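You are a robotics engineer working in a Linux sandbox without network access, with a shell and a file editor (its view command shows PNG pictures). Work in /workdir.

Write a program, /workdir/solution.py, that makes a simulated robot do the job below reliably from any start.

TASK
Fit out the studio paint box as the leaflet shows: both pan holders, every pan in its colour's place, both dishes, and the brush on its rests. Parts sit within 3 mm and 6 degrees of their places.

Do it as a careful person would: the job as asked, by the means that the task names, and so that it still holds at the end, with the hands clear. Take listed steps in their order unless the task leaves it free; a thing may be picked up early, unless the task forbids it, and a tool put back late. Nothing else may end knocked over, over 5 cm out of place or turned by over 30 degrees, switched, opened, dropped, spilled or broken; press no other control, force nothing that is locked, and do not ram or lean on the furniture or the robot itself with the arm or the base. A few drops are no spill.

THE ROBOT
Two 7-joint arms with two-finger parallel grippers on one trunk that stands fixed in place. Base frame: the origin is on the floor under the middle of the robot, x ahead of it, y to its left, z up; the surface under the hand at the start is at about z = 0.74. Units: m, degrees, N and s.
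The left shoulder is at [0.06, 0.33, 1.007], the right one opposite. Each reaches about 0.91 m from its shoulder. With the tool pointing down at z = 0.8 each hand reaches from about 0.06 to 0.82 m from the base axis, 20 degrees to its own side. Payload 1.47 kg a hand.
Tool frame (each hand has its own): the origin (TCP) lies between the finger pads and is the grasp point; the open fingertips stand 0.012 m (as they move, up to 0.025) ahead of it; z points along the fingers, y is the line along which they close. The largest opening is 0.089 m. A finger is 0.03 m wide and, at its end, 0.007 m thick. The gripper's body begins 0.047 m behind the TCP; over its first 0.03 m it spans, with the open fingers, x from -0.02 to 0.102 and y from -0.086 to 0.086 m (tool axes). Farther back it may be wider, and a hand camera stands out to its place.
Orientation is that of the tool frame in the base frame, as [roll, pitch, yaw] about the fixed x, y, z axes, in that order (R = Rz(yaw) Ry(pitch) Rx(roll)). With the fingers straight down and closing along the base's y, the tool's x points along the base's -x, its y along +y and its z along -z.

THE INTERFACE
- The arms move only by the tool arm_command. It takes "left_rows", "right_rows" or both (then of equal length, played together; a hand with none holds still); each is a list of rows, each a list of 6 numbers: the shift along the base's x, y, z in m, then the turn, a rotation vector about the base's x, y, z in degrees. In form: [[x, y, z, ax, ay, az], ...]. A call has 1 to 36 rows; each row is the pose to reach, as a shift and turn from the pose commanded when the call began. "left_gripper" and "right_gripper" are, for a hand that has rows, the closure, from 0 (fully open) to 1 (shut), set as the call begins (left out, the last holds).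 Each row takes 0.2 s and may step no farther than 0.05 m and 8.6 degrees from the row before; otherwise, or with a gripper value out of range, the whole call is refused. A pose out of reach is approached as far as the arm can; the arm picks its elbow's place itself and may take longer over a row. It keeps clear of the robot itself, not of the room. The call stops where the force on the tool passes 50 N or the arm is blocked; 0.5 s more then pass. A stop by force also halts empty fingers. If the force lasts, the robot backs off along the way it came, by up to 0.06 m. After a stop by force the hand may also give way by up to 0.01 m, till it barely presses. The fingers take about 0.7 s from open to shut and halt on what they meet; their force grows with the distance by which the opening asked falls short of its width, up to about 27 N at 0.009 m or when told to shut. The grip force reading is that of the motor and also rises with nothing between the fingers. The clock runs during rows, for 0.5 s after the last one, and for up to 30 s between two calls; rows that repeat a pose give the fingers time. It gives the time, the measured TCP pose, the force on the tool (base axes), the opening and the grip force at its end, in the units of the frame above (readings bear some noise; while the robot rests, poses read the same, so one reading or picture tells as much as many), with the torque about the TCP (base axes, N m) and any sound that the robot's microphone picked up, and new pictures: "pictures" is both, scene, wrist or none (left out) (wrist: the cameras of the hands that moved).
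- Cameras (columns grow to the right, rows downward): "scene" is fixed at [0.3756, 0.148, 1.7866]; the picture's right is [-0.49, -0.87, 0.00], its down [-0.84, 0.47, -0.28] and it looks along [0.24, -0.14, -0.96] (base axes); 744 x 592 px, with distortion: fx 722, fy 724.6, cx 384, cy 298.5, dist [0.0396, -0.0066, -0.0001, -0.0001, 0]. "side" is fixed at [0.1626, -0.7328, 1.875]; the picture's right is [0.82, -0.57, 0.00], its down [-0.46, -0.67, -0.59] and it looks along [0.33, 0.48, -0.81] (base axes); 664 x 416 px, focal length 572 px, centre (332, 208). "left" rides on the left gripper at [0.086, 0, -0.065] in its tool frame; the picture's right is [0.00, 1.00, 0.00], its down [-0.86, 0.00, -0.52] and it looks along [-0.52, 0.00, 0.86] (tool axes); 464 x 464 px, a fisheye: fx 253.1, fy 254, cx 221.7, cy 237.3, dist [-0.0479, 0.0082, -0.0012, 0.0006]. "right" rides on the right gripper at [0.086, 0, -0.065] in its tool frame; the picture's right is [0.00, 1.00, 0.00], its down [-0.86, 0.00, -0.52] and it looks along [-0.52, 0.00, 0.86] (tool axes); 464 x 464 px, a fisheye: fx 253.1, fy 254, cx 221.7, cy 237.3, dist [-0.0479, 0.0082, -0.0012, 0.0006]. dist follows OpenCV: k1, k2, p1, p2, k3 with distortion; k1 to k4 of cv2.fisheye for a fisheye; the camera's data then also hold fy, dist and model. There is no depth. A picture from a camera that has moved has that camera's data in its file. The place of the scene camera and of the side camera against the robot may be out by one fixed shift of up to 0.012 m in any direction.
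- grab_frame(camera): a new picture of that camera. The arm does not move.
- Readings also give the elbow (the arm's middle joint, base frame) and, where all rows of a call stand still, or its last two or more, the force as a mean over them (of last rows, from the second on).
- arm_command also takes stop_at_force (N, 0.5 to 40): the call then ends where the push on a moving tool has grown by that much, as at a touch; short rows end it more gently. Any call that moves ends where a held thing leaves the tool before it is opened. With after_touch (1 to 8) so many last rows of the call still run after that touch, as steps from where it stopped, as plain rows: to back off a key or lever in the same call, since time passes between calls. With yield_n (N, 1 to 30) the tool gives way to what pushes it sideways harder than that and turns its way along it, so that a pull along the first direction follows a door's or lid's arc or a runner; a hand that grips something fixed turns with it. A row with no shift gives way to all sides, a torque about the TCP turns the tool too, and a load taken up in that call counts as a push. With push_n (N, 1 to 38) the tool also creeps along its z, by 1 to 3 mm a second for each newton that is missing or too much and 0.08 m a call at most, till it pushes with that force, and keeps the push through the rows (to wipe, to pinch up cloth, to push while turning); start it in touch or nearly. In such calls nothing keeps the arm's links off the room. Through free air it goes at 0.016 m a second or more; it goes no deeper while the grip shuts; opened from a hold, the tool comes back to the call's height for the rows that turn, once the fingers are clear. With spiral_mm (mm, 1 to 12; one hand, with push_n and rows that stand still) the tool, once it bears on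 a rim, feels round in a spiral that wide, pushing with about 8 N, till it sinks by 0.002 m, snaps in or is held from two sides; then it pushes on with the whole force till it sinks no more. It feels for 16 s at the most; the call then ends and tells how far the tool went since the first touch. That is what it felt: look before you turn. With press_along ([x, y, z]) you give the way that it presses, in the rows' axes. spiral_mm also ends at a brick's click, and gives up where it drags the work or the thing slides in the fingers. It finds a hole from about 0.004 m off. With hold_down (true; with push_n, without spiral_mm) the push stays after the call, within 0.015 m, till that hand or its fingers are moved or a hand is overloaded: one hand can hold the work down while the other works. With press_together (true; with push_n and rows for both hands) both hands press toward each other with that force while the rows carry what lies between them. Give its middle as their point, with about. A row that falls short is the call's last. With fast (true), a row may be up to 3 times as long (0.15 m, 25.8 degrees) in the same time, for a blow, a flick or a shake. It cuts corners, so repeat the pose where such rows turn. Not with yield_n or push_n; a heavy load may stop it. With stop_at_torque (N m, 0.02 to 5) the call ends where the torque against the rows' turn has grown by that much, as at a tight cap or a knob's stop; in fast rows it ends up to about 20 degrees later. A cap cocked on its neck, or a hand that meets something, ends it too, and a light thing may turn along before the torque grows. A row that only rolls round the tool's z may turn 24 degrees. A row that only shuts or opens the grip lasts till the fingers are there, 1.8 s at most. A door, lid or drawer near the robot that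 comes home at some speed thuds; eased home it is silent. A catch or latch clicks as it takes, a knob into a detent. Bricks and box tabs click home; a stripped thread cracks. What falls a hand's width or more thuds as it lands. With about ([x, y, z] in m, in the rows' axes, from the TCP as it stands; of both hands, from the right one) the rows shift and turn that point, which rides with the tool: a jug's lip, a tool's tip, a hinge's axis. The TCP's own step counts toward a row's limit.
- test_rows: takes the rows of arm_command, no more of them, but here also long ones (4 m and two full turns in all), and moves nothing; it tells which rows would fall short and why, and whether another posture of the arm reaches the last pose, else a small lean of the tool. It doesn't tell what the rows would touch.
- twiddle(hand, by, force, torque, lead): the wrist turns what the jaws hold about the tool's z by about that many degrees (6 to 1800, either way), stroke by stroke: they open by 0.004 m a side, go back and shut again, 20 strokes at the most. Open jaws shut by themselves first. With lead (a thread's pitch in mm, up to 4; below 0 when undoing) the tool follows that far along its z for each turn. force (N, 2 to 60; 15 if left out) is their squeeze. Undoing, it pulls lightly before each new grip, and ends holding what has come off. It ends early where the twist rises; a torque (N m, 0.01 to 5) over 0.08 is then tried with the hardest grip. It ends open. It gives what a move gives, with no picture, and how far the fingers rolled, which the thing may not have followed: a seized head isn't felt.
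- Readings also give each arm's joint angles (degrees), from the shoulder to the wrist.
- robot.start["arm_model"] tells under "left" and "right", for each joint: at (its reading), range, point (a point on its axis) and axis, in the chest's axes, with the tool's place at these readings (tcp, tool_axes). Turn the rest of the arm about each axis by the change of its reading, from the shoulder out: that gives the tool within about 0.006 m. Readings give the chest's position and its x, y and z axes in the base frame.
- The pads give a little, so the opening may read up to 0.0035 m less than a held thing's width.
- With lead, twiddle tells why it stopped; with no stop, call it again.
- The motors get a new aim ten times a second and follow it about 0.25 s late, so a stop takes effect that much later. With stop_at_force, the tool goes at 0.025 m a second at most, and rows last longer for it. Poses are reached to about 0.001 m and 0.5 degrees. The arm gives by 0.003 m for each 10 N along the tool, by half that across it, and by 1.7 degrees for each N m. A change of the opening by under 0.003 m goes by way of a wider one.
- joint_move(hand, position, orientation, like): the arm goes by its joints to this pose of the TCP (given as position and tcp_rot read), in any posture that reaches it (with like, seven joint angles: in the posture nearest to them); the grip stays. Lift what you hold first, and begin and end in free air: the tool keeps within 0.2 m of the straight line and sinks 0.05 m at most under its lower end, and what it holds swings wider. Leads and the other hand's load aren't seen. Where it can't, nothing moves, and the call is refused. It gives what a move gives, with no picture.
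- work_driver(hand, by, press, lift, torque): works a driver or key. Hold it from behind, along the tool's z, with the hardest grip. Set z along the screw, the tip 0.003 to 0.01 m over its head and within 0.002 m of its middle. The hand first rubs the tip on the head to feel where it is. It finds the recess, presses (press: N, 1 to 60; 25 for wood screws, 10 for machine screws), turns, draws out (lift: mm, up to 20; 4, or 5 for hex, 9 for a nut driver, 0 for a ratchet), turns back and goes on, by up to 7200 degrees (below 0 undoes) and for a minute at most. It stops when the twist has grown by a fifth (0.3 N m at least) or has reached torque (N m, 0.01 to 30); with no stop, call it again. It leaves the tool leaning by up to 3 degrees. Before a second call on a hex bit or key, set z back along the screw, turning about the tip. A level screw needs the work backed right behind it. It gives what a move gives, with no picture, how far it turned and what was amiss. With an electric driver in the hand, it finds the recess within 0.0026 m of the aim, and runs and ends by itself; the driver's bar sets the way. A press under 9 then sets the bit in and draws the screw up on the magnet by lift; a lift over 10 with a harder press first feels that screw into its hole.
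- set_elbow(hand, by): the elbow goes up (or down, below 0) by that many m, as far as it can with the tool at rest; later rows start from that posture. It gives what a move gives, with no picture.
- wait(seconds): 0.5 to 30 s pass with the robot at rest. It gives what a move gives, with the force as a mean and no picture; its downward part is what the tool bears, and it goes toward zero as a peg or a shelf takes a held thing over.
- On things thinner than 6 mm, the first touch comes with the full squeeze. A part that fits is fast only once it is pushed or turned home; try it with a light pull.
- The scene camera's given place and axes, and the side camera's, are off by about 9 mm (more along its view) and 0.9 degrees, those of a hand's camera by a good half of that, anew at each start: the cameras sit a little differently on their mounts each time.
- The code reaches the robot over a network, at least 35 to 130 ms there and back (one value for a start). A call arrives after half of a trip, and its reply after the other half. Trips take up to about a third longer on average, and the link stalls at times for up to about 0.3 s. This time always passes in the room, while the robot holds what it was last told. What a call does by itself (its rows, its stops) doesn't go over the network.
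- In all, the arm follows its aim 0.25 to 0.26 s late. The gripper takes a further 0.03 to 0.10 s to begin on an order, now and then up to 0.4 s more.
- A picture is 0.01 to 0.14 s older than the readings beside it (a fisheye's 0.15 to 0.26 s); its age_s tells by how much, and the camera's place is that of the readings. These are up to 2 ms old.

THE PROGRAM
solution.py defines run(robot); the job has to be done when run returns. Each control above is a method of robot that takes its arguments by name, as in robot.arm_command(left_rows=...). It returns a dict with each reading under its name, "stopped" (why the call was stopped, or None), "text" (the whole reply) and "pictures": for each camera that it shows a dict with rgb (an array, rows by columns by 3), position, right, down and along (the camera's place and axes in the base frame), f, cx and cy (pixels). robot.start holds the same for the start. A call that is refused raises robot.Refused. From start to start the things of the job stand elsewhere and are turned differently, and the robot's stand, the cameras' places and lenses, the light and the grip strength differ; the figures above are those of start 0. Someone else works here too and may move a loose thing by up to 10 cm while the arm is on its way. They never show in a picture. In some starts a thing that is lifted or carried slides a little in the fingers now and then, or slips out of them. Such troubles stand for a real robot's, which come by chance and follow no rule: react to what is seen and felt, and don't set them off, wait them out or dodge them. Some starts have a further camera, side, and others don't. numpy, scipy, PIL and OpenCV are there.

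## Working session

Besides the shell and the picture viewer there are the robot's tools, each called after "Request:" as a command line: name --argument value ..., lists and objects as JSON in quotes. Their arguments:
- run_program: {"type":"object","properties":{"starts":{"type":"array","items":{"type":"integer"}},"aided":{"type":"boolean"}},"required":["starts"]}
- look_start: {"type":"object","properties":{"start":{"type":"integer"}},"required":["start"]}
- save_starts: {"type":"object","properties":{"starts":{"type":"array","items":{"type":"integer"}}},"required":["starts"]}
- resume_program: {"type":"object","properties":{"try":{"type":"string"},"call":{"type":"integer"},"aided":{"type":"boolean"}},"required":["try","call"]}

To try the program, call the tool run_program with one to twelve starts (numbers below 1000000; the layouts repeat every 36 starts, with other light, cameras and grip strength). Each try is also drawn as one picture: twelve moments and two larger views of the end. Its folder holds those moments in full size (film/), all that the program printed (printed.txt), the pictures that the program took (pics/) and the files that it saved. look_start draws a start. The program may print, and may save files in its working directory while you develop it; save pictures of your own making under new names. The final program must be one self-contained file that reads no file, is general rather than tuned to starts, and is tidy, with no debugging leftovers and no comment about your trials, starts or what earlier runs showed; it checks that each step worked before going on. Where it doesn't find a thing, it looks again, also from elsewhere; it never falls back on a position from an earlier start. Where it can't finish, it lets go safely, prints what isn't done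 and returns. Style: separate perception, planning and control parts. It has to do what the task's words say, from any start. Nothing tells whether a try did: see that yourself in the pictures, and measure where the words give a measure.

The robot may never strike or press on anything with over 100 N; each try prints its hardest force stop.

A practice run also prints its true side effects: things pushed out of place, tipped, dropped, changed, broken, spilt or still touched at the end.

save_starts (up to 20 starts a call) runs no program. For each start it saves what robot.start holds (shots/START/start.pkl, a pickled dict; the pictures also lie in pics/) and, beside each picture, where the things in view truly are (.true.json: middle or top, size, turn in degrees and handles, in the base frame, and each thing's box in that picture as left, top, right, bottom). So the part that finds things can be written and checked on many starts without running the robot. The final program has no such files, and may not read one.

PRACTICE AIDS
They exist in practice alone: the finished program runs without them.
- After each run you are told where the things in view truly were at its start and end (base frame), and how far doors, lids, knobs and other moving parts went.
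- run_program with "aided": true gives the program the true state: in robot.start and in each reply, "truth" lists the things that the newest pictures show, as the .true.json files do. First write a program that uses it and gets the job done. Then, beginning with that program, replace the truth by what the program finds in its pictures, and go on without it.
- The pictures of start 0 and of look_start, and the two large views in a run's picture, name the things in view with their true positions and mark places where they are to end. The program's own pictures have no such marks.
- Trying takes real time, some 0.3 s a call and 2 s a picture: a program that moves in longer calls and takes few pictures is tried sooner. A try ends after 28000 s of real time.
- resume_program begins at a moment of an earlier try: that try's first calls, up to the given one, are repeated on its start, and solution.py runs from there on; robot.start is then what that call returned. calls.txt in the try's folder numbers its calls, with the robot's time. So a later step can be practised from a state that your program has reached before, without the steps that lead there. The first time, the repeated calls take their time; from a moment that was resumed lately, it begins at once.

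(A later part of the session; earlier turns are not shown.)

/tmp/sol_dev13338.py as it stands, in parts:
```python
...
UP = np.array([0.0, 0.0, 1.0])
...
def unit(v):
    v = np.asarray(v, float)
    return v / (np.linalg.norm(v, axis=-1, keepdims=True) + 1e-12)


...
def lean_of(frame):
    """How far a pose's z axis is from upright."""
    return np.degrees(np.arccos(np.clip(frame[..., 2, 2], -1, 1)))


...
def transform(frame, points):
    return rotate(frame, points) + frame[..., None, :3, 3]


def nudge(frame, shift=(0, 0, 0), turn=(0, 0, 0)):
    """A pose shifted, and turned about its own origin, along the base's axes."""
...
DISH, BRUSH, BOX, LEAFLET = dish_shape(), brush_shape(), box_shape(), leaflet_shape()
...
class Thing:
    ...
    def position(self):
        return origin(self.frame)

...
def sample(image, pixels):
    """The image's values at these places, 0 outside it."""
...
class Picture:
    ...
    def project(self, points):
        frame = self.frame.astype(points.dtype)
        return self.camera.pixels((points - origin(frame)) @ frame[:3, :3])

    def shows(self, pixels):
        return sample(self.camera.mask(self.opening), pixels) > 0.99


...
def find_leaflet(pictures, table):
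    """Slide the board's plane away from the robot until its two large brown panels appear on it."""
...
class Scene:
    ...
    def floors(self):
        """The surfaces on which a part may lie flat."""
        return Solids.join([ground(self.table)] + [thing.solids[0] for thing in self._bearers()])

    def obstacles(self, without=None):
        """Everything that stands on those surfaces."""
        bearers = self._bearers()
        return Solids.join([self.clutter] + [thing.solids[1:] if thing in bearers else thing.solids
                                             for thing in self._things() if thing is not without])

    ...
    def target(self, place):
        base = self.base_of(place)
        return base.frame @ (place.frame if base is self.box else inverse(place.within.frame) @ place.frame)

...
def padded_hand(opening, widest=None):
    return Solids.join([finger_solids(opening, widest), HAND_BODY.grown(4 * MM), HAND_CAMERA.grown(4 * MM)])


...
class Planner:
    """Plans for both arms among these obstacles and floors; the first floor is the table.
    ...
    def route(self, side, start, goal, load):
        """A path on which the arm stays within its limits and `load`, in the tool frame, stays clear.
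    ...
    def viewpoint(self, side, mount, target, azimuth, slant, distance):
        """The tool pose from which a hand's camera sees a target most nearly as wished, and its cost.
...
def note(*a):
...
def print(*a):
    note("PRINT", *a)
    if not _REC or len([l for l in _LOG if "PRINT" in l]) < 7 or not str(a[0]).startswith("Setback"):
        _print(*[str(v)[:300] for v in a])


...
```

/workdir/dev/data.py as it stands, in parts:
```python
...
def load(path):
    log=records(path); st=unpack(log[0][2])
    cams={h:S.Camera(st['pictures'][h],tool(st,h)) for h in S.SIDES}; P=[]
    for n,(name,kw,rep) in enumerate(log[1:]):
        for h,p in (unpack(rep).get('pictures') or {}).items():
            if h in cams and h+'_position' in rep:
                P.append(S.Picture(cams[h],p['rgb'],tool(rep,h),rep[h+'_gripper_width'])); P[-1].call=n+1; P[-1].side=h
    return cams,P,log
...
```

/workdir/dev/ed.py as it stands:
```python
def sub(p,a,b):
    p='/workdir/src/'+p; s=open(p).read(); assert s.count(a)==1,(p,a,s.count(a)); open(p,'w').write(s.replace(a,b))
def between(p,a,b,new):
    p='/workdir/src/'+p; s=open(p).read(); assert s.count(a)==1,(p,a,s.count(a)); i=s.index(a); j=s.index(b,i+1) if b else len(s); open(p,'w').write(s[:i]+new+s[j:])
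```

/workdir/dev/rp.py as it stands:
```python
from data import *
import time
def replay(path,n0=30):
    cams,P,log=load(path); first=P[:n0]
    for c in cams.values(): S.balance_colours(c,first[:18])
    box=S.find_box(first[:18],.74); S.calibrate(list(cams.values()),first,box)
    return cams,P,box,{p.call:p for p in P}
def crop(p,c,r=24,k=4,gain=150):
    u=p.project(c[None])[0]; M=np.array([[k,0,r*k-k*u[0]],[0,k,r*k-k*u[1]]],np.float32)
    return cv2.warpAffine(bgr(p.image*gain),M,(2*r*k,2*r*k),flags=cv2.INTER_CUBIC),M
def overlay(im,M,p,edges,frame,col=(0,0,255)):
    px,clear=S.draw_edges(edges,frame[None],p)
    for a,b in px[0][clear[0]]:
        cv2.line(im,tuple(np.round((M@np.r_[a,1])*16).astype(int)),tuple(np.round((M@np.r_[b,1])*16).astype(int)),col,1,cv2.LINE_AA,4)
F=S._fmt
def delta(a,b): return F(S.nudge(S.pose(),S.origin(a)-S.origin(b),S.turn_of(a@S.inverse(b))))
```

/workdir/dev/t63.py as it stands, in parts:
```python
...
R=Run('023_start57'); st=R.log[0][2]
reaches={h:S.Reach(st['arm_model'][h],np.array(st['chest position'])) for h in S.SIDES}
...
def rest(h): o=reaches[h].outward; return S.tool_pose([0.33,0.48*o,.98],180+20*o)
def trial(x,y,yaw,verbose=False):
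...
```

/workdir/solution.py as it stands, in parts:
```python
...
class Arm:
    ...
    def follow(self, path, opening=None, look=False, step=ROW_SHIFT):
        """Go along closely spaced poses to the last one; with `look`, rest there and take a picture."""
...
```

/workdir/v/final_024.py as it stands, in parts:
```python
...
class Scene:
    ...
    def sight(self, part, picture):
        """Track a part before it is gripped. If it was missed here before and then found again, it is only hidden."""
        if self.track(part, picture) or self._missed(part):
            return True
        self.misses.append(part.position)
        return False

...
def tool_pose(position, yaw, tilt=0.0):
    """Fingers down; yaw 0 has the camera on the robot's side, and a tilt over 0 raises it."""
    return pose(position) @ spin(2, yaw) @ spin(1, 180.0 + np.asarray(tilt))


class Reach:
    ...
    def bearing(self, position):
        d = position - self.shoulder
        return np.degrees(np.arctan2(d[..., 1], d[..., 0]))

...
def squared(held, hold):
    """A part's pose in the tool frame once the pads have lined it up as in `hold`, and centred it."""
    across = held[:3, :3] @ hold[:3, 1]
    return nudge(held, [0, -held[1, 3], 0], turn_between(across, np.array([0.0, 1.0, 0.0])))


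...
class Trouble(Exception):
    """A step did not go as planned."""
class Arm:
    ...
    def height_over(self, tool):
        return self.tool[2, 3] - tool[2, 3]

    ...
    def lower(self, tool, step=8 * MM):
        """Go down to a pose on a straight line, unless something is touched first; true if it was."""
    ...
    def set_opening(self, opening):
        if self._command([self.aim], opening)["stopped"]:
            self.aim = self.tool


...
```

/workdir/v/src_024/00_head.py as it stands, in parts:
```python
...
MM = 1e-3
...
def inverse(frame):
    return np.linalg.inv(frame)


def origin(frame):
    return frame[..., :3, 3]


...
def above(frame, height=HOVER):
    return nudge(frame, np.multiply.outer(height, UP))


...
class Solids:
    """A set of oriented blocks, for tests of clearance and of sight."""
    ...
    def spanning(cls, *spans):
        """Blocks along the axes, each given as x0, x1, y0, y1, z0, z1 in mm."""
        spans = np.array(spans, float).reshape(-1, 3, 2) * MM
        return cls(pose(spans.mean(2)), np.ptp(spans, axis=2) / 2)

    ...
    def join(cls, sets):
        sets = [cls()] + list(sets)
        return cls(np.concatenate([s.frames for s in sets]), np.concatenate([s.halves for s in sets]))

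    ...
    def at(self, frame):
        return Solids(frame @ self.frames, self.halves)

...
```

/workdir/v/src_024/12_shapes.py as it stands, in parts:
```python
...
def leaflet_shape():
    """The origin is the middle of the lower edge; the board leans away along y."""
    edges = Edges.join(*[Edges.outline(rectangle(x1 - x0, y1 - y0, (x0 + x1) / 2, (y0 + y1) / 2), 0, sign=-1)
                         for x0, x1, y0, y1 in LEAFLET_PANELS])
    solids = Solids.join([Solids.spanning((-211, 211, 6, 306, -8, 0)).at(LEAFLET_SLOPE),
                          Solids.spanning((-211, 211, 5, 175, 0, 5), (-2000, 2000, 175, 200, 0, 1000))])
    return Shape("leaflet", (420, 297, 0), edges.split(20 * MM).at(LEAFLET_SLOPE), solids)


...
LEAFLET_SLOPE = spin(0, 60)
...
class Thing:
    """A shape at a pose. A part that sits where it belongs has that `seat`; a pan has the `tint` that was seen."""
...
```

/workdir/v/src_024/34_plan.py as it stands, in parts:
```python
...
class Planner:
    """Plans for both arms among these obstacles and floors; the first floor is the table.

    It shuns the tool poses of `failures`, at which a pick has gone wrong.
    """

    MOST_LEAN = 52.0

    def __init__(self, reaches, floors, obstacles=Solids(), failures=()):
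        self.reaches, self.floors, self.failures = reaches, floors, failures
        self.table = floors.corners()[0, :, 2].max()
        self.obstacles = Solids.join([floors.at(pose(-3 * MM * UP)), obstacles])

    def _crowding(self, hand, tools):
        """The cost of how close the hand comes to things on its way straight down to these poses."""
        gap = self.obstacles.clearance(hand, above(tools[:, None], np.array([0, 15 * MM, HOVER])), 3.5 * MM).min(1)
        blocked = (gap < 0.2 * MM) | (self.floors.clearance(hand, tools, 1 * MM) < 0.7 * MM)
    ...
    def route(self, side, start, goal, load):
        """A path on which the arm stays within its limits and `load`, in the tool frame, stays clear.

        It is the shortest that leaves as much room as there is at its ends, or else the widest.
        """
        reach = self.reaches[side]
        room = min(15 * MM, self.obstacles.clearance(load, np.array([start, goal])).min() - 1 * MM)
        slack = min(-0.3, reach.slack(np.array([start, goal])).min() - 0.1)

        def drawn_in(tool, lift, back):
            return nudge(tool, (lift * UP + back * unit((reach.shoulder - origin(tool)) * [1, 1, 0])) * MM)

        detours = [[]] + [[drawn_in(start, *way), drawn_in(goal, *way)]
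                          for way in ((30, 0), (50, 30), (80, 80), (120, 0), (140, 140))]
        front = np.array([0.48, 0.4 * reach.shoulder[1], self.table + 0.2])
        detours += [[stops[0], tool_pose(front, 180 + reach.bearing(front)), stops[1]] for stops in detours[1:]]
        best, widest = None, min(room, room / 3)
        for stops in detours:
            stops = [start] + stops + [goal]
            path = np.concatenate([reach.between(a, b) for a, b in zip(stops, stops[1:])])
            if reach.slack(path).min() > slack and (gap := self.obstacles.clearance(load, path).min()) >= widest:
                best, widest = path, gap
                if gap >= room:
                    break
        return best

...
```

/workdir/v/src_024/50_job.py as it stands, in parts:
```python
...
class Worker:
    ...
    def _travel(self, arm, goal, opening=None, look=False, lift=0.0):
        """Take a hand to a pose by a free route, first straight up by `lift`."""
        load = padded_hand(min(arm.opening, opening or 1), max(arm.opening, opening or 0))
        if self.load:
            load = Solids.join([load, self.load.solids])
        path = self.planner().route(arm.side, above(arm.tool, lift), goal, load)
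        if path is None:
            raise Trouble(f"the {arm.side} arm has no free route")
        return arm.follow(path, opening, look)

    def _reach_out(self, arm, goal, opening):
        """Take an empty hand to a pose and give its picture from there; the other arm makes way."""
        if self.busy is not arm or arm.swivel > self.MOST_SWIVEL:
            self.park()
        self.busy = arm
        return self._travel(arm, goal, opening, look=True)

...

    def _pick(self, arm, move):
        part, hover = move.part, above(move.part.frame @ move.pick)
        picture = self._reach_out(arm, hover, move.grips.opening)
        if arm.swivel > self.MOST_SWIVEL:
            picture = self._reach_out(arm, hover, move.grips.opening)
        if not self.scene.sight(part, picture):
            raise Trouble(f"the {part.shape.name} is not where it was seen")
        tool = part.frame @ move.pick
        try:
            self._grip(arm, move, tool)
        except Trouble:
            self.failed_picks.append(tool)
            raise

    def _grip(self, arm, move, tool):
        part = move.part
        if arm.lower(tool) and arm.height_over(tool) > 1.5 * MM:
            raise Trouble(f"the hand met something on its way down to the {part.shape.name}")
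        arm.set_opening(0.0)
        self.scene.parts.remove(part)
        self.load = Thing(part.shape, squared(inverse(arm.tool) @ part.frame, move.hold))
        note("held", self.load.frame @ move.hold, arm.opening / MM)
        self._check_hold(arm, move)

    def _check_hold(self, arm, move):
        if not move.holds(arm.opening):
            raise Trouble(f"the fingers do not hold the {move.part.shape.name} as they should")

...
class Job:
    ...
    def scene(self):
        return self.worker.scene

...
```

View /workdir/v/m.png

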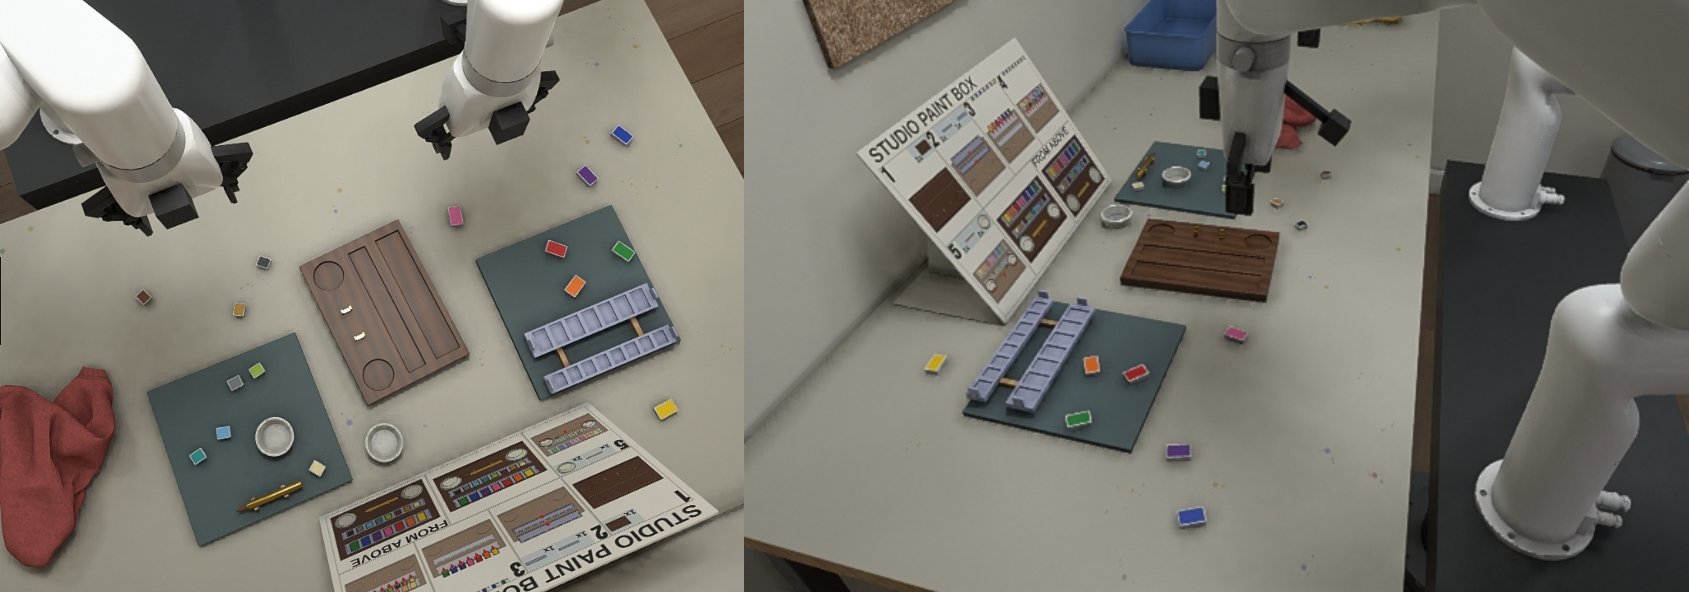

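```bash
cd /workdir && cat > dev/t65.py <<'E'
# rectified table strip near the wall from wrist pictures of a final-build run
import sys,glob,json,cv2,numpy as np
out=[]
for f in sys.argv[1:]:
    j=json.load(open(f+'.json')); im=cv2.imread(f+'.png')
    x,y=np.meshgrid(np.arange(.75,1.10,.001),np.arange(.10,.50,.001)); P=np.stack([x,y,0*x+.7395],-1)-j['position']
    L=P@np.array([j['right'],j['down'],j['along']]).T; r=np.hypot(L[...,0],L[...,1]); a=np.arctan2(r,L[...,2]); k=j['dist']; s=a*(1+a*a*(k[0]+a*a*(k[1]+a*a*(k[2]+a*a*k[3]))))
    o=cv2.remap(im,(L[...,0]*s/r*j['f']+j['cx']).astype('f'),(L[...,1]*s/r*j['fy']+j['cy']).astype('f'),1)
    for v in (.80,.85,.9,.95,1.0,1.05):
        c=int((v-.75)*1000); cv2.line(o,(c,380),(c,400),(0,0,255)); cv2.putText(o,'%.2f'%v,(c-16,375),0,.4,(0,0,255))
    out.append(o)
cv2.imwrite('/workdir/v/m.png',np.hstack(out))
E
python dev/t65.py runs/024_start63/pics/112_left runs/024_start63/pics/123_left runs/024_start63/pics/097_left; ls runs/024_start64/pics | grep png | sed -n 30,75p | tr '\n' ' '; sed -n 36,100p runs/024_start64/calls.txt | tr '\n' ';'
```

```text
042_left.png 043_left.png 045_left.png 046_left.png 048_left.png 049_left.png 051_left.png 052_left.png 054_left.png 058_left.png 063_left.png 064_left.png 065_left.png 066_left.png 068_left.png 069_left.png 070_left.png 071_left.png 073_left.png 075_right.png 076_right.png 078_right.png 079_right.png 080_right.png 081_right.png 082_right.png 084_right.png 085_right.png 088_left.png 089_left.png 090_left.png 092_left.png 095_left.png 101_left.png 102_left.png 104_left.png 105_left.png 106_left.png 108_left.png 109_left.png 110_left.png 114_left.png 121_left.png 125_left.png 127_left.png 128_left.png 36 117.2 s arm_command;37 121.2 s arm_command;38 125.2 s arm_command;39 131.8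 s arm_command;40 134.3 s arm_command;41 135.9 s arm_command;42 137.2 s arm_command;43 138.4 s arm_command;44 139.8 s arm_command;45 143.4 s arm_command;46 145.3 s arm_command;47 147.3 s arm_command;48 149.5 s arm_command;49 151.5 s arm_command;50 153.6 s arm_command;51 155.6 s arm_command;52 157.6 s arm_command;53 159.6 s arm_command;54 161.7 s arm_command;55 165.1 s arm_command;56 166.7 s arm_command;57 168.8 s arm_command;58 170.8 s arm_command;59 172.8 s arm_command;60 174.8 s arm_command;61 176.8 s arm_command;62 178.9 s arm_command;63 180.9 s arm_command;64 182.9 s arm_command;65 211.6 s arm_command;66 216.4 s arm_command;67 220.4 s arm_command;68 224.4 s arm_command;69 226.5 s arm_command;70 228.9 s arm_command;71 230.4 s arm_command;72 234.2 s arm_command;73 236.4 s arm_command;74 238.1 s arm_command;75 241.8 s arm_command;76 242.9 s arm_command;77 244.7 s arm_command;78 250.2 s arm_command;79 254.2 s arm_command;80 258.2 s arm_command;81 264.8 s arm_command;82 268.9 s arm_command;83 272.9 s arm_command;84 279.5 s arm_command;85 282.0 s arm_command;86 283.4 s arm_command;87 287.4 s arm_command;88 289.6 s arm_command;89 291.0 s arm_command;90 294.8 s arm_command;91 298.6 s arm_command;92 302.4 s arm_command;93 303.9 s arm_command;94 304.9 s arm_command;95 306.3 s arm_command;96 309.9 s arm_command;97 311.8 s arm_command;98 313.8 s arm_command;99 315.8 s arm_command;100 317.8 s arm_command;
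```

View /workdir/v/m.png

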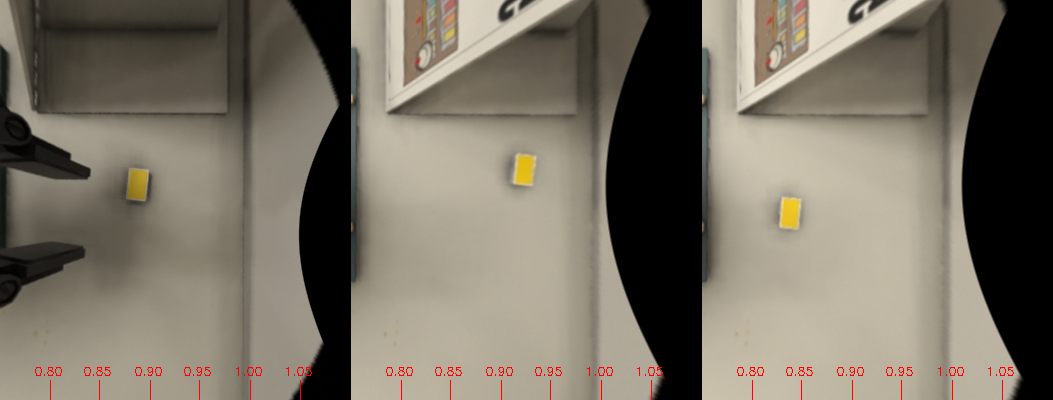

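View /workdir/runs/024_start64/film.png

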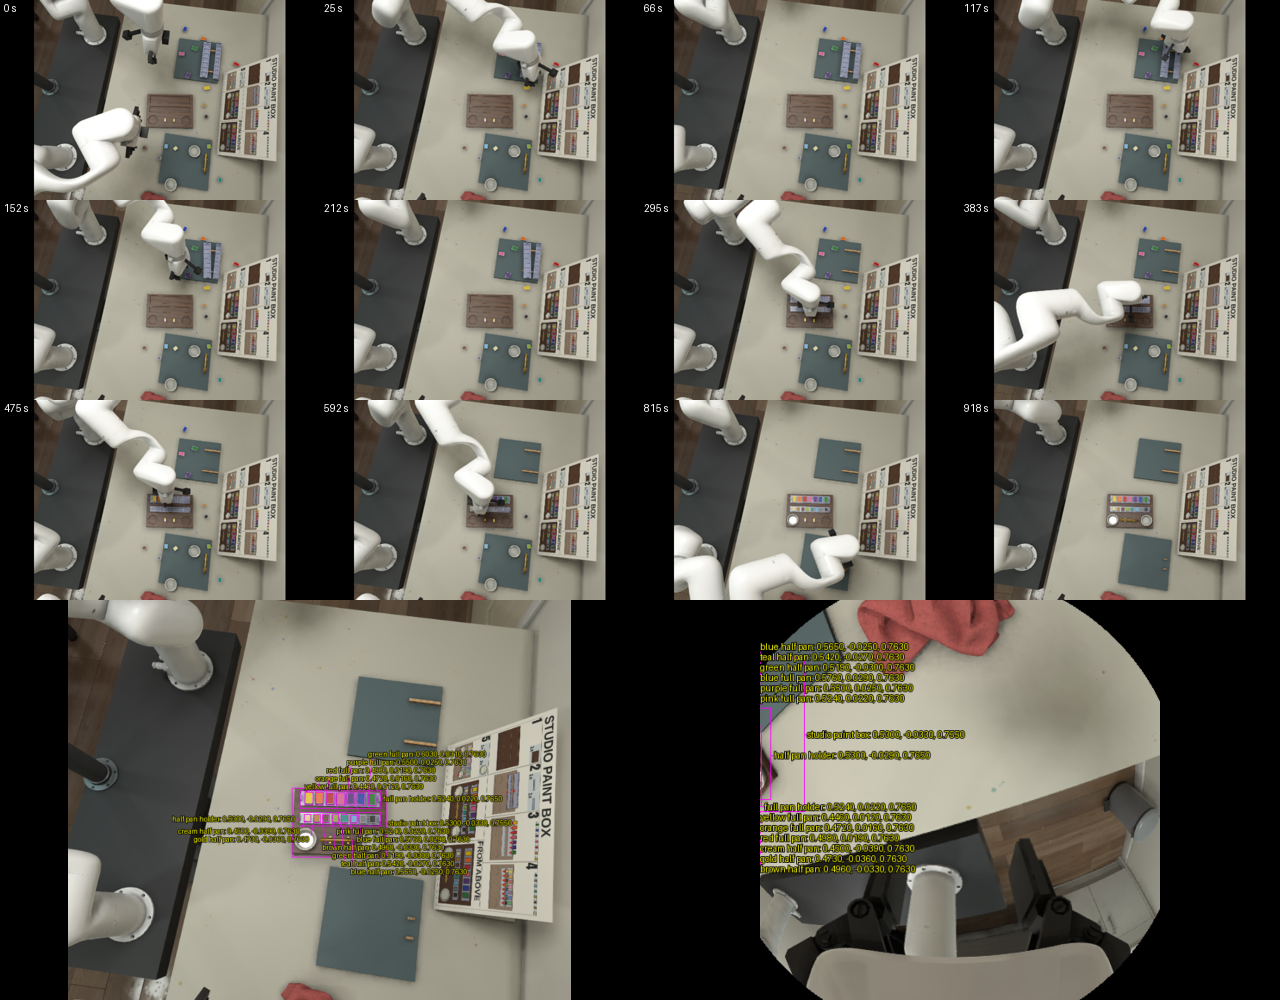

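```bash
cd /workdir && cat > dev/t66.py <<'E'
# the table's far strip in the leaflet's frame, over many runs
from bench import *
out=[]
for name in sys.argv[1:]:
    cams,P,box,C=replay('/workdir/runs/'+name); V=P[:30]; lf=S.find_leaflet(V,box.position[2]-S.BOX.size[2])
    print(name,F(lf))
    for sign in (1,-1):
        v,u=np.meshgrid(np.arange(120,270,1.),sign*np.arange(170,470,1.)); pts=S.transform(lf.frame,np.c_[u.ravel(),v.ravel(),0*u.ravel()]*S.MM).reshape(u.shape+(3,))
        best=max(V,key=lambda p:p.shows(p.project(pts[::8,::8])).mean()-np.linalg.norm(p.eye-pts[150,90]))
        im=bgr(S.sample(best.image,best.project(pts))*150)
        for t in (175,205,215): cv2.line(im,(t-120,0),(t-120,14),(0,0,255)); cv2.line(im,(t-120,140),(t-120,150),(0,0,255))
        out.append(im)
n=10
while len(out)%n: out.append(0*out[0])
cv2.imwrite('/workdir/v/m.png',np.vstack([np.hstack(out[i:i+n]) for i in range(0,len(out),n)]))
E
time python dev/t66.py 023_start5{1,2,3,4,5,6,7,8,9} 023_start60 022_start4{1,2,3,4,5} 2>&1 | cut -c1-120
```

```text
023_start51 <leaflet 780.0,-50.0,739.4 y-90 l0 q0.97>
023_start52 <leaflet 829.8,-100.2,739.3 y-90 l0 q1.00>
023_start53 <leaflet 778.6,-2.5,738.6 y-90 l0 q0.95>
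023_start54 <leaflet 822.9,28.0,739.1 y-91 l0 q0.79>
023_start55 <leaflet 778.8,95.0,739.0 y-91 l0 q0.95>
023_start56 <leaflet 778.0,63.4,739.2 y-89 l0 q0.92>
023_start57 <leaflet 780.0,-0.2,738.9 y-90 l0 q0.97>
023_start58 <leaflet 779.8,-0.3,739.5 y-90 l0 q0.95>
023_start59 <leaflet 779.7,-100.2,739.2 y-90 l0 q0.97>
023_start60 <leaflet 773.5,-157.9,738.5 y-89 l0 q1.00>
022_start41 <leaflet 782.3,-8.6,738.6 y-90 l0 q0.94>
022_start42 <leaflet 779.8,0.5,739.3 y-90 l0 q0.95>
022_start43 <leaflet 830.0,50.2,739.0 y-90 l0 q1.00>
022_start44 <leaflet 779.8,100.0,738.9 y-90 l0 q0.96>
022_start45 <leaflet 779.9,-50.0,739.1 y-90 l0 q0.90>
real	0m45.003s
user	0m42.890s
sys	0m1.542s
```

View /workdir/v/m.png

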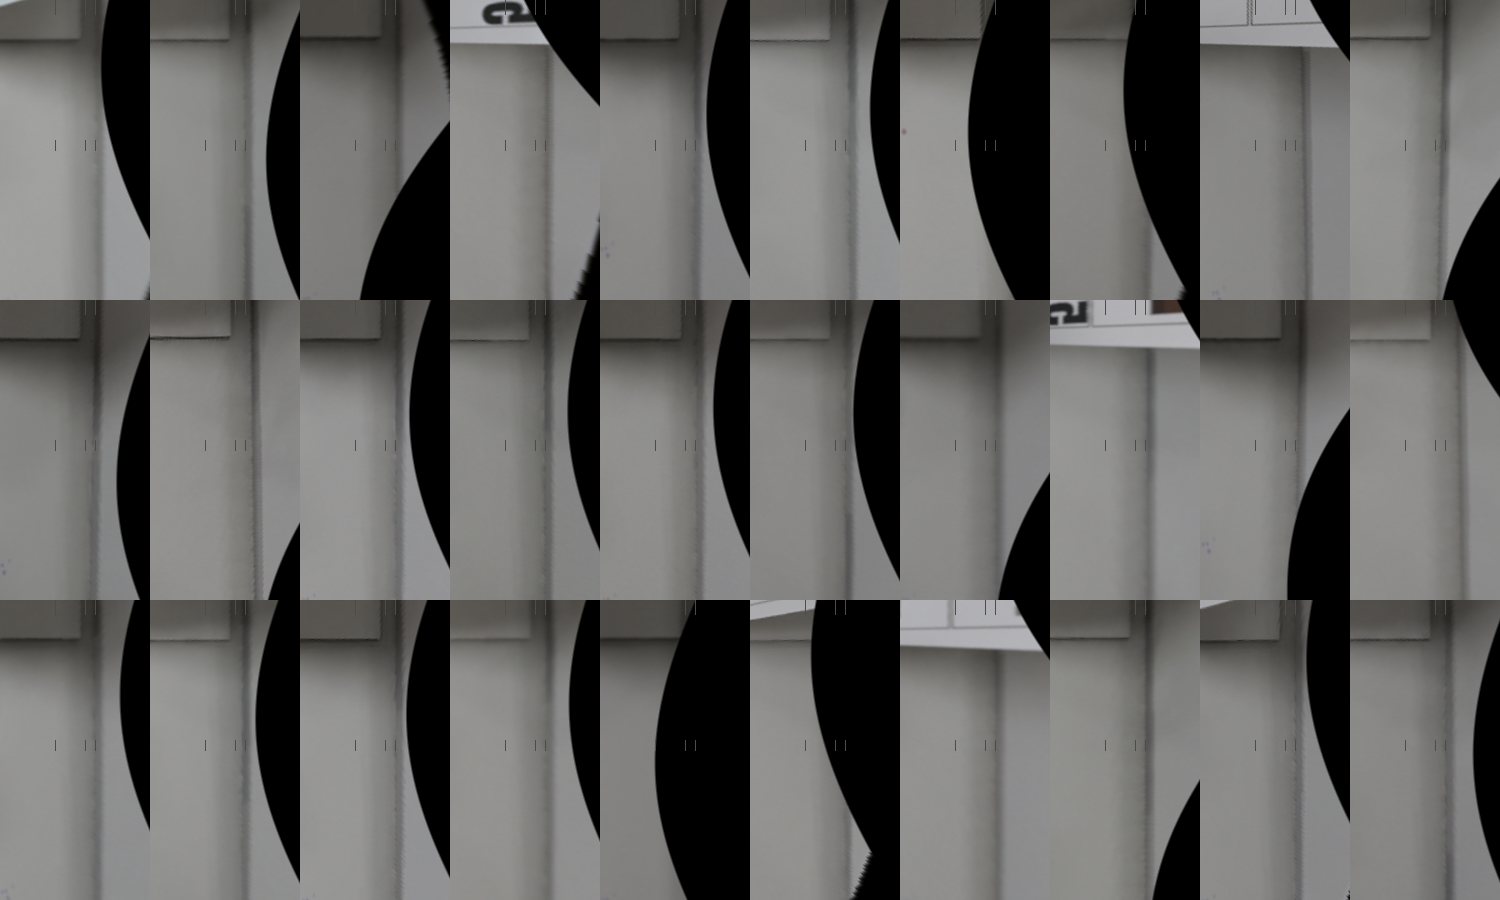

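```bash
cd /workdir/dev
python - <<'E'
from ed import *
sub('12_shapes.py','''    solids = Solids.join([Solids.spanning((-211, 211, 6, 306, -8, 0)).at(LEAFLET_SLOPE),
                          Solids.spanning((-211, 211, 5, 175, 0, 5), (-2000, 2000, 175, 200, 0, 1000))])
''','''    board_and_prop = Solids.spanning((-211, 211, 6, 306, -8, 0), (-135, 135, 6, 306, -175, 0)).at(LEAFLET_SLOPE)
    foot_and_wall = Solids.spanning((-211, 211, 5, 200, 0, 5), (-2000, 2000, 205, 230, 0, 1000))
    solids = Solids.join([board_and_prop, foot_and_wall])
''')
sub('34_plan.py','''        front = np.array([0.48, 0.4 * reach.shoulder[1], self.table + 0.2])
        detours += [[stops[0], tool_pose(front, 180 + reach.bearing(front)), stops[1]] for stops in detours[1:]]
''','''        middles = [np.array([0.48, share * reach.shoulder[1], self.table + 0.2]) for share in (0.4, 1.4)]
        detours += [[first, tool_pose(middle, 180 + reach.bearing(middle)), last]
                    for middle in middles for first, last in detours[1:]]
''')
between('50_job.py','    def _pick(self, arm, move):','    def _check_hold','''    def _pick(self, arm, move):
        try:
            self._approach(arm, move)
            self._grip(arm, move)
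        except Trouble:
            self.failed_picks.append(move.part.frame @ move.pick)
            raise

    def _approach(self, arm, move):
        hover = above(move.part.frame @ move.pick)
        picture = self._reach_out(arm, hover, move.grips.opening)
        if arm.swivel > self.MOST_SWIVEL:
            picture = self._reach_out(arm, hover, move.grips.opening)
        if not self.scene.sight(move.part, picture):
            raise Trouble(f"the {move.part.shape.name} is not where it was seen")

    def _grip(self, arm, move):
        part, tool = move.part, move.part.frame @ move.pick
        if arm.lower(tool) and arm.height_over(tool) > 1.5 * MM:
            raise Trouble(f"the hand met something on its way down to the {part.shape.name}")
        arm.set_opening(0.0)
        self.scene.parts.remove(part)
        self.load = Thing(part.shape, squared(inverse(arm.tool) @ part.frame, move.hold))
        note("held", self.load.frame @ move.hold, arm.opening / MM)
        self._check_hold(arm, move)

''')
E
cat ed.py; sed -n 160,196p ../src/50_job.py; sed -n '/class Solids/,$p' ../src/00_head.py
```

```text
def sub(p,a,b):
    p='/workdir/src/'+p; s=open(p).read(); assert s.count(a)==1,(p,a,s.count(a)); open(p,'w').write(s.replace(a,b))
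def between(p,a,b,new):
    p='/workdir/src/'+p; s=open(p).read(); assert s.count(a)==1,(p,a,s.count(a)); i=s.index(a); j=s.index(b,i+1) if b else len(s); open(p,'w').write(s[:i]+new+s[j:])

    # Handling

    def _pick(self, arm, move):
        try:
            self._approach(arm, move)
            self._grip(arm, move)
        except Trouble:
            self.failed_picks.append(move.part.frame @ move.pick)
            raise

    def _approach(self, arm, move):
        hover = above(move.part.frame @ move.pick)
        picture = self._reach_out(arm, hover, move.grips.opening)
        if arm.swivel > self.MOST_SWIVEL:
            picture = self._reach_out(arm, hover, move.grips.opening)
        if not self.scene.sight(move.part, picture):
            raise Trouble(f"the {move.part.shape.name} is not where it was seen")

    def _grip(self, arm, move):
        part, tool = move.part, move.part.frame @ move.pick
        if arm.lower(tool) and arm.height_over(tool) > 1.5 * MM:
            raise Trouble(f"the hand met something on its way down to the {part.shape.name}")
        arm.set_opening(0.0)
        self.scene.parts.remove(part)
        self.load = Thing(part.shape, squared(inverse(arm.tool) @ part.frame, move.hold))
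        note("held", self.load.frame @ move.hold, arm.opening / MM)
        self._check_hold(arm, move)

    def _check_hold(self, arm, move):
        if not move.holds(arm.opening):
            raise Trouble(f"the fingers do not hold the {move.part.shape.name} as they should")

    def _holding_at(self, frame):
        """The tool pose that has the held part at this pose."""
        return frame @ inverse(self.load.frame)

class Solids:
    """A set of oriented blocks, for tests of clearance and of sight."""

    def __init__(self, frames=(), halves=()):
        self.frames = np.asarray(frames, float).reshape(-1, 4, 4)
        self.halves = np.asarray(halves, float).reshape(-1, 3)

    @classmethod
    def spanning(cls, *spans):
        """Blocks along the axes, each given as x0, x1, y0, y1, z0, z1 in mm."""
        spans = np.array(spans, float).reshape(-1, 3, 2) * MM
        return cls(pose(spans.mean(2)), np.ptp(spans, axis=2) / 2)

    @classmethod
    def join(cls, sets):
        sets = [cls()] + list(sets)
        return cls(np.concatenate([s.frames for s in sets]), np.concatenate([s.halves for s in sets]))

    def __len__(self):
        return len(self.halves)

    def __getitem__(self, index):
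        return Solids(self.frames[index], self.halves[index])

    def at(self, frame):
        return Solids(frame @ self.frames, self.halves)

    def grown(self, margin):
        return Solids(self.frames, np.maximum(self.halves + margin, 1e-5))

    def corners(self):
        return transform(self.frames, CORNERS * self.halves[:, None])

    def _local(self, points):
        return (points[..., None, :, :] - origin(self.frames)[:, None]) @ self.frames[:, :3, :3]

    def distances(self, points):
        """From each block (rows) to each point (columns)."""
        outside = np.abs(self._local(np.reshape(points, (-1, 3)))) - self.halves[:, None]
        return np.linalg.norm(np.maximum(outside, 0), axis=-1)

    def near(self, points, radius):
        return self[self.distances(points).min(1, initial=np.inf) < radius]

    def _entries(self, starts, ends):
        """For each line, the share of its length at which it first enters a block."""
        start = self._local(starts)
        span = self._local(ends) - start + 1e-12
        a, b = (-self.halves[:, None] - start) / span, (self.halves[:, None] - start) / span
        enter, leave = np.minimum(a, b).max(-1), np.maximum(a, b).min(-1)
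        return np.where((enter < leave) & (leave > 0), enter, np.inf).min(0, initial=np.inf)

    def hide(self, eye, points):
        """Which points lie behind or inside a block, seen from the eye."""
        return self._entries(eye[None], points) < 1

    def top(self, points):
        """The height of the highest block over or under each point."""
        ground = np.reshape(points, (-1, 3)) * [1, 1, 0]
        return 2 - self._entries(ground + 2 * UP, ground + UP)

    def clearance(self, movers, frames, limit=20 * MM):
        """The least gap to the blocks `movers` at each of these poses (below 0: overlap)."""
        placed = (frames.reshape(-1, 1, 4, 4) @ movers.frames).reshape(-1, 4, 4)
        halves = np.tile(movers.halves, (len(placed) // len(movers), 1))
        close = self.distances(origin(placed)) < np.linalg.norm(halves, axis=1) + limit
        i, j = np.nonzero(close)
        gaps = np.full(len(placed), limit)
        np.minimum.at(gaps, j, block_gaps(self.frames[i], self.halves[i], placed[j], halves[j]))
        return gaps.reshape(frames.shape[:-2] + (len(movers),)).min(-1)


def block_gaps(frames_a, halves_a, frames_b, halves_b):
    """The widest gap along any separating axis, for pairs of blocks."""
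    to_a = np.swapaxes(frames_a[:, :3, :3], 1, 2)
    turn = to_a @ frames_b[:, :3, :3]
    shift = (to_a @ (origin(frames_b) - origin(frames_a))[..., None])[..., 0]
    own, other = np.broadcast_to(np.eye(3), turn.shape), np.swapaxes(turn, 1, 2)
    crossed = np.cross(own[:, :, None], other[:, None]).reshape(-1, 9, 3)
    axes = np.concatenate([own, other, crossed], 1)
    length = np.linalg.norm(axes, axis=2)
    gaps = (np.abs(dot(axes, shift[:, None])) - dot(np.abs(axes), halves_a[:, None])
            - dot(np.abs(axes @ turn), halves_b[:, None]))
    return np.where(length > 0.05, gaps / np.maximum(length, 0.05), -np.inf).max(1, initial=-np.inf)
```

```bash
cd /workdir/dev && python - <<'E'
from ed import *
between('50_job.py','    def _pick(self, arm, move):','    def _grip(self','''    def _pick(self, arm, move):
        """Take hold of a part; a grip that can't be reached or doesn't take is shunned from then on."""
        try:
            if self.scene.sight(move.part, self._hover(arm, move)):
                return self._grip(arm, move)
        except Trouble:
            self.failed_picks.append(move.part.frame @ move.pick)
            raise
        raise Trouble(f"the {move.part.shape.name} is not where it was seen")

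    def _hover(self, arm, move):
        """Bring the open hand over a part, in the arm's usual posture; gives its picture from there."""
        hover = above(move.part.frame @ move.pick)
        picture = self._reach_out(arm, hover, move.grips.opening)
        return self._reach_out(arm, hover, move.grips.opening) if arm.swivel > self.MOST_SWIVEL else picture

''')
E
cat > t67.py <<'E'
from t63 import *
def check(x,y,yaw):
    r=trial(x,y,yaw,True)
    if isinstance(r,str): return r
    sc,part,mv,full,hover=r; h=mv.side; re=reaches[h]; o=re.outward; tg=np.array([.79,.1*o,.74])
    view,_=full.viewpoint(h,R.cams[h].mount,tg,re.bearing(tg),-6,.24)
    starts=[rest(h),view,S.tool_pose([.52,0,.82],180),S.tool_pose([.52,0,.82],90+(o<0)*180)]
    hand=S.padded_hand(mv.grips.opening,.062)
    a=''.join('.' if full.route(h,s,hover,hand if n<2 else S.padded_hand(.033,mv.grips.opening)) is not None else 'X' for n,s in enumerate(starts))
    pl=S.Planner(reaches,sc.floors(),sc.obstacles(part)); place=mv.place
    load=S.Solids.join([S.padded_hand(mv.grips.width),part.shape.solids.at(S.inverse(mv.hold))])
    goal=(sc.target(place)@mv.goal if place else mv.goal)@mv.hold
    b='.' if pl.route(h,hover,S.above(goal),load) is not None else 'X'
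    c='.' if full.route(h,hover,rest(h),S.padded_hand(mv.grips.opening)) is not None else 'X'
    return '%s c%.1f l%.0f %s %s%s'%('D' if place else 'A',mv.cost,180-S.lean_of(hover),a,b,c)
if __name__=='__main__':
  for x in map(float,sys.argv[1:]):
    for y in (.24,.267,.31,-.26):
        print(x,y,' | '.join(check(x,y,yaw).ljust(19) for yaw in (6,45,90,135)),flush=True)
E
cd ..; nproc; (python dev/t67.py .80 .86 .89 > /tmp/a.txt 2>&1 &  python dev/t67.py .919 .935 .95 > /tmp/b.txt 2>&1; wait); cat /tmp/a.txt /tmp/b.txt | cut -c1-200
```

```text
2
0.8 0.24 A c2.5 l8 .... ..   | A c1.3 l12 .... ..  | A c1.6 l24 .... ..  | A c1.4 l12 .... .. 
0.8 0.267 D c1.4 l18 .... ..  | A c1.0 l18 .... ..  | A c0.4 l12 .... ..  | D c1.4 l12 .... .. 
0.8 0.31 D c0.5 l12 .... ..  | D c0.8 l12 .... ..  | A c0.4 l12 .... ..  | D c0.7 l12 .... .. 
0.8 -0.26 D c1.1 l6 .... ..   | D c1.9 l18 .... ..  | A c0.5 l12 .... ..  | A c1.1 l18 .... .. 
0.86 0.24 A c7.1 l30 .X.. ..  | A c2.6 l30 .X.. ..  | A c7.3 l48 .XXX ..  | A c3.7 l48 .XXX .. 
0.86 0.267 A c5.8 l36 .... ..  | A c2.0 l36 .... ..  | A c5.2 l30 .... ..  | A c2.2 l36 .... .. 
0.86 0.31 A c1.0 l24 .... ..  | A c2.2 l36 .... ..  | A c1.0 l24 .... ..  | A c2.2 l36 .... .. 
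0.86 -0.26 A c5.6 l36 .... ..  | A c2.2 l36 .... ..  | A c5.6 l36 .... ..  | A c2.0 l36 .... .. 
0.89 0.24 A c10.5 l48 .... .. | A c5.1 l48 .... ..  | nomove              | nomove             
0.89 0.267 A c7.1 l42 .... ..  | A c4.7 l48 .... ..  | A c6.7 l42 .... ..  | A c4.7 l42 .... .. 
0.89 0.31 A c2.4 l36 .... ..  | A c4.8 l42 .... ..  | A c2.2 l30 .... ..  | A c4.8 l42 .... .. 
0.89 -0.26 A c7.7 l48 .... ..  | A c5.0 l48 .... ..  | A c7.2 l42 .... ..  | A c4.6 l48 .... .. 
0.919 0.24 nomove              | nomove              | nomove              | nomove             
0.919 0.267 A c6.6 l42 XXXX XX  | A c7.6 l42 .XXX ..  | A c6.2 l42 XXXX .X  | A c7.9 l42 XXXX XX 
0.919 0.31 A c4.0 l42 .... ..  | A c7.1 l42 .... ..  | A c4.1 l42 .... ..  | A c7.2 l48 .... .. 
0.919 -0.26 A c8.5 l48 XXXX XX  | A c10.5 l48 .... .. | A c8.3 l48 .XXX ..  | A c9.1 l48 XXXX XX 
0.935 0.24 nomove              | nomove              | nomove              | nomove             
0.935 0.267 A c11.7 l48 XXXX .X | A c11.6 l48 XXXX .. | A c10.8 l48 XXXX .X | A c14.2 l48 XXXX XX
0.935 0.31 A c9.6 l48 .... ..  | A c11.5 l48 .... .. | A c8.0 l42 .... ..  | A c10.8 l48 .... ..
0.935 -0.26 A c11.1 l48 XXXX XX | nomove              | A c11.3 l48 XXXX XX | A c11.8 l48 XXXX .X
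0.95 0.24 nomove              | nomove              | nomove              | nomove             
0.95 0.267 nomove              | nomove              | nomove              | nomove             
0.95 0.31 nomove              | nomove              | nomove              | nomove             
0.95 -0.26 nomove              | nomove              | nomove              | nomove             
```

```bash
cd /workdir/dev && python - <<'E'
from ed import *
between('34_plan.py','        def drawn_in(tool, lift, back):','        best, widest = None','''        def drawn_off(tool, lift, back, out):
            inward = unit((reach.shoulder - origin(tool)) * [1, 1, 0])
            return nudge(tool, (lift * UP + back * inward + [0, out * reach.outward, 0]) * MM)

        detours = [[]] + [[drawn_off(start, *way), drawn_off(goal, *way)] for way in self.WAYS_OFF]
        middles = [np.array([0.48, share * reach.shoulder[1], self.table + 0.2]) for share in (0.4, 1.4)]
        detours += [[first, tool_pose(middle, 180 + reach.bearing(middle)), last]
                    for middle in middles for first, last in detours[1:]]
''')
sub('34_plan.py','''    MOST_LEAN = 52.0
''','''    MOST_LEAN = 52.0
    WAYS_OFF = ((30, 0, 0), (50, 30, 0), (80, 80, 0), (120, 0, 0), (140, 140, 0), (0, 10, 50), (20, 40, 110))
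''')
E
cd ..; (python dev/t67.py .86 .89 > /tmp/a.txt 2>&1 &  python dev/t67.py .919 .935 > /tmp/b.txt 2>&1; wait); cat /tmp/a.txt /tmp/b.txt | cut -c1-200
```

```text
0.86 0.24 A c7.1 l30 .... ..  | A c2.6 l30 .... ..  | A c7.3 l48 .... ..  | A c3.7 l48 .... .. 
0.86 0.267 A c5.8 l36 .... ..  | A c2.0 l36 .... ..  | A c5.2 l30 .... ..  | A c2.2 l36 .... .. 
0.86 0.31 A c1.0 l24 .... ..  | A c2.2 l36 .... ..  | A c1.0 l24 .... ..  | A c2.2 l36 .... .. 
0.86 -0.26 A c5.6 l36 .... ..  | A c2.2 l36 .... ..  | A c5.6 l36 .... ..  | A c2.0 l36 .... .. 
0.89 0.24 A c10.5 l48 .... .. | A c5.1 l48 .... ..  | nomove              | nomove             
0.89 0.267 A c7.1 l42 .... ..  | A c4.7 l48 .... ..  | A c6.7 l42 .... ..  | A c4.7 l42 .... .. 
0.89 0.31 A c2.4 l36 .... ..  | A c4.8 l42 .... ..  | A c2.2 l30 .... ..  | A c4.8 l42 .... .. 
0.89 -0.26 A c7.7 l48 .... ..  | A c5.0 l48 .... ..  | A c7.2 l42 .... ..  | A c4.6 l48 .... .. 
0.919 0.24 nomove              | nomove              | nomove              | nomove             
0.919 0.267 A c6.6 l42 .... ..  | A c7.6 l42 .... ..  | A c6.2 l42 XX.. ..  | A c7.9 l42 XX.. .. 
0.919 0.31 A c4.0 l42 .... ..  | A c7.1 l42 .... ..  | A c4.1 l42 .... ..  | A c7.2 l48 .... .. 
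0.919 -0.26 A c8.5 l48 XX.. ..  | A c10.5 l48 .... .. | A c8.3 l48 .... ..  | A c9.1 l48 .... .. 
0.935 0.24 nomove              | nomove              | nomove              | nomove             
0.935 0.267 A c11.7 l48 .... .. | A c11.6 l48 .... .. | A c10.8 l48 .... .. | A c14.2 l48 XXXX XX
0.935 0.31 A c9.6 l48 .... ..  | A c11.5 l48 .... .. | A c8.0 l42 .... ..  | A c10.8 l48 .... ..
0.935 -0.26 A c11.1 l48 .... .. | nomove              | A c11.3 l48 .... .. | A c11.8 l48 .... ..
```

```bash
cd /workdir/dev && python - <<'E'
from ed import *
sub('50_job.py','''        if path is None:
            raise Trouble(f"the {arm.side} arm has no free route")
        return arm.follow(path, opening, look)
''','''        if path is not None:
            return arm.follow(path, opening, look)
        if opening is None or opening > arm.opening:
            raise Trouble(f"the {arm.side} arm has no free route")
        arm.set_opening(opening)  # A narrower hand may get through.
        return self._travel(arm, goal, look=look, lift=lift)
''')
E
cd .. && cat dev/plans.py | head -5; rm -rf v/src_025; sh dev/build.sh && cp -r src v/src_025 && cp dev/plans.py v/src_025/99_plans.txt && python -m py_compile solution.py && sed -n 30,56p src/50_job.py
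```

```text
_SIGNS.update({})
_PLANS.update({})

    def _rest(self, arm):
        return tool_pose([0.33, 0.48 * arm.reach.outward, self.ROUGH_TABLE + 0.24], 180 + 20 * arm.reach.outward)

    def _travel(self, arm, goal, opening=None, look=False, lift=0.0):
        """Take a hand to a pose by a free route, first straight up by `lift`."""
        load = padded_hand(min(arm.opening, opening or 1), max(arm.opening, opening or 0))
        if self.load:
            load = Solids.join([load, self.load.solids])
        path = self.planner().route(arm.side, above(arm.tool, lift), goal, load)
        if path is not None:
            return arm.follow(path, opening, look)
        if opening is None or opening > arm.opening:
            raise Trouble(f"the {arm.side} arm has no free route")
        arm.set_opening(opening)  # A narrower hand may get through.
        return self._travel(arm, goal, look=look, lift=lift)

    def _reach_out(self, arm, goal, opening):
        """Take an empty hand to a pose and give its picture from there; the other arm makes way."""
        if self.busy is not arm or arm.swivel > self.MOST_SWIVEL:
            self.park()
        self.busy = arm
        return self._travel(arm, goal, opening, look=True)

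    def park(self):
        """Bring the arm that is out to its rest, in its usual posture."""
        arm, self.busy = self.busy, None
```

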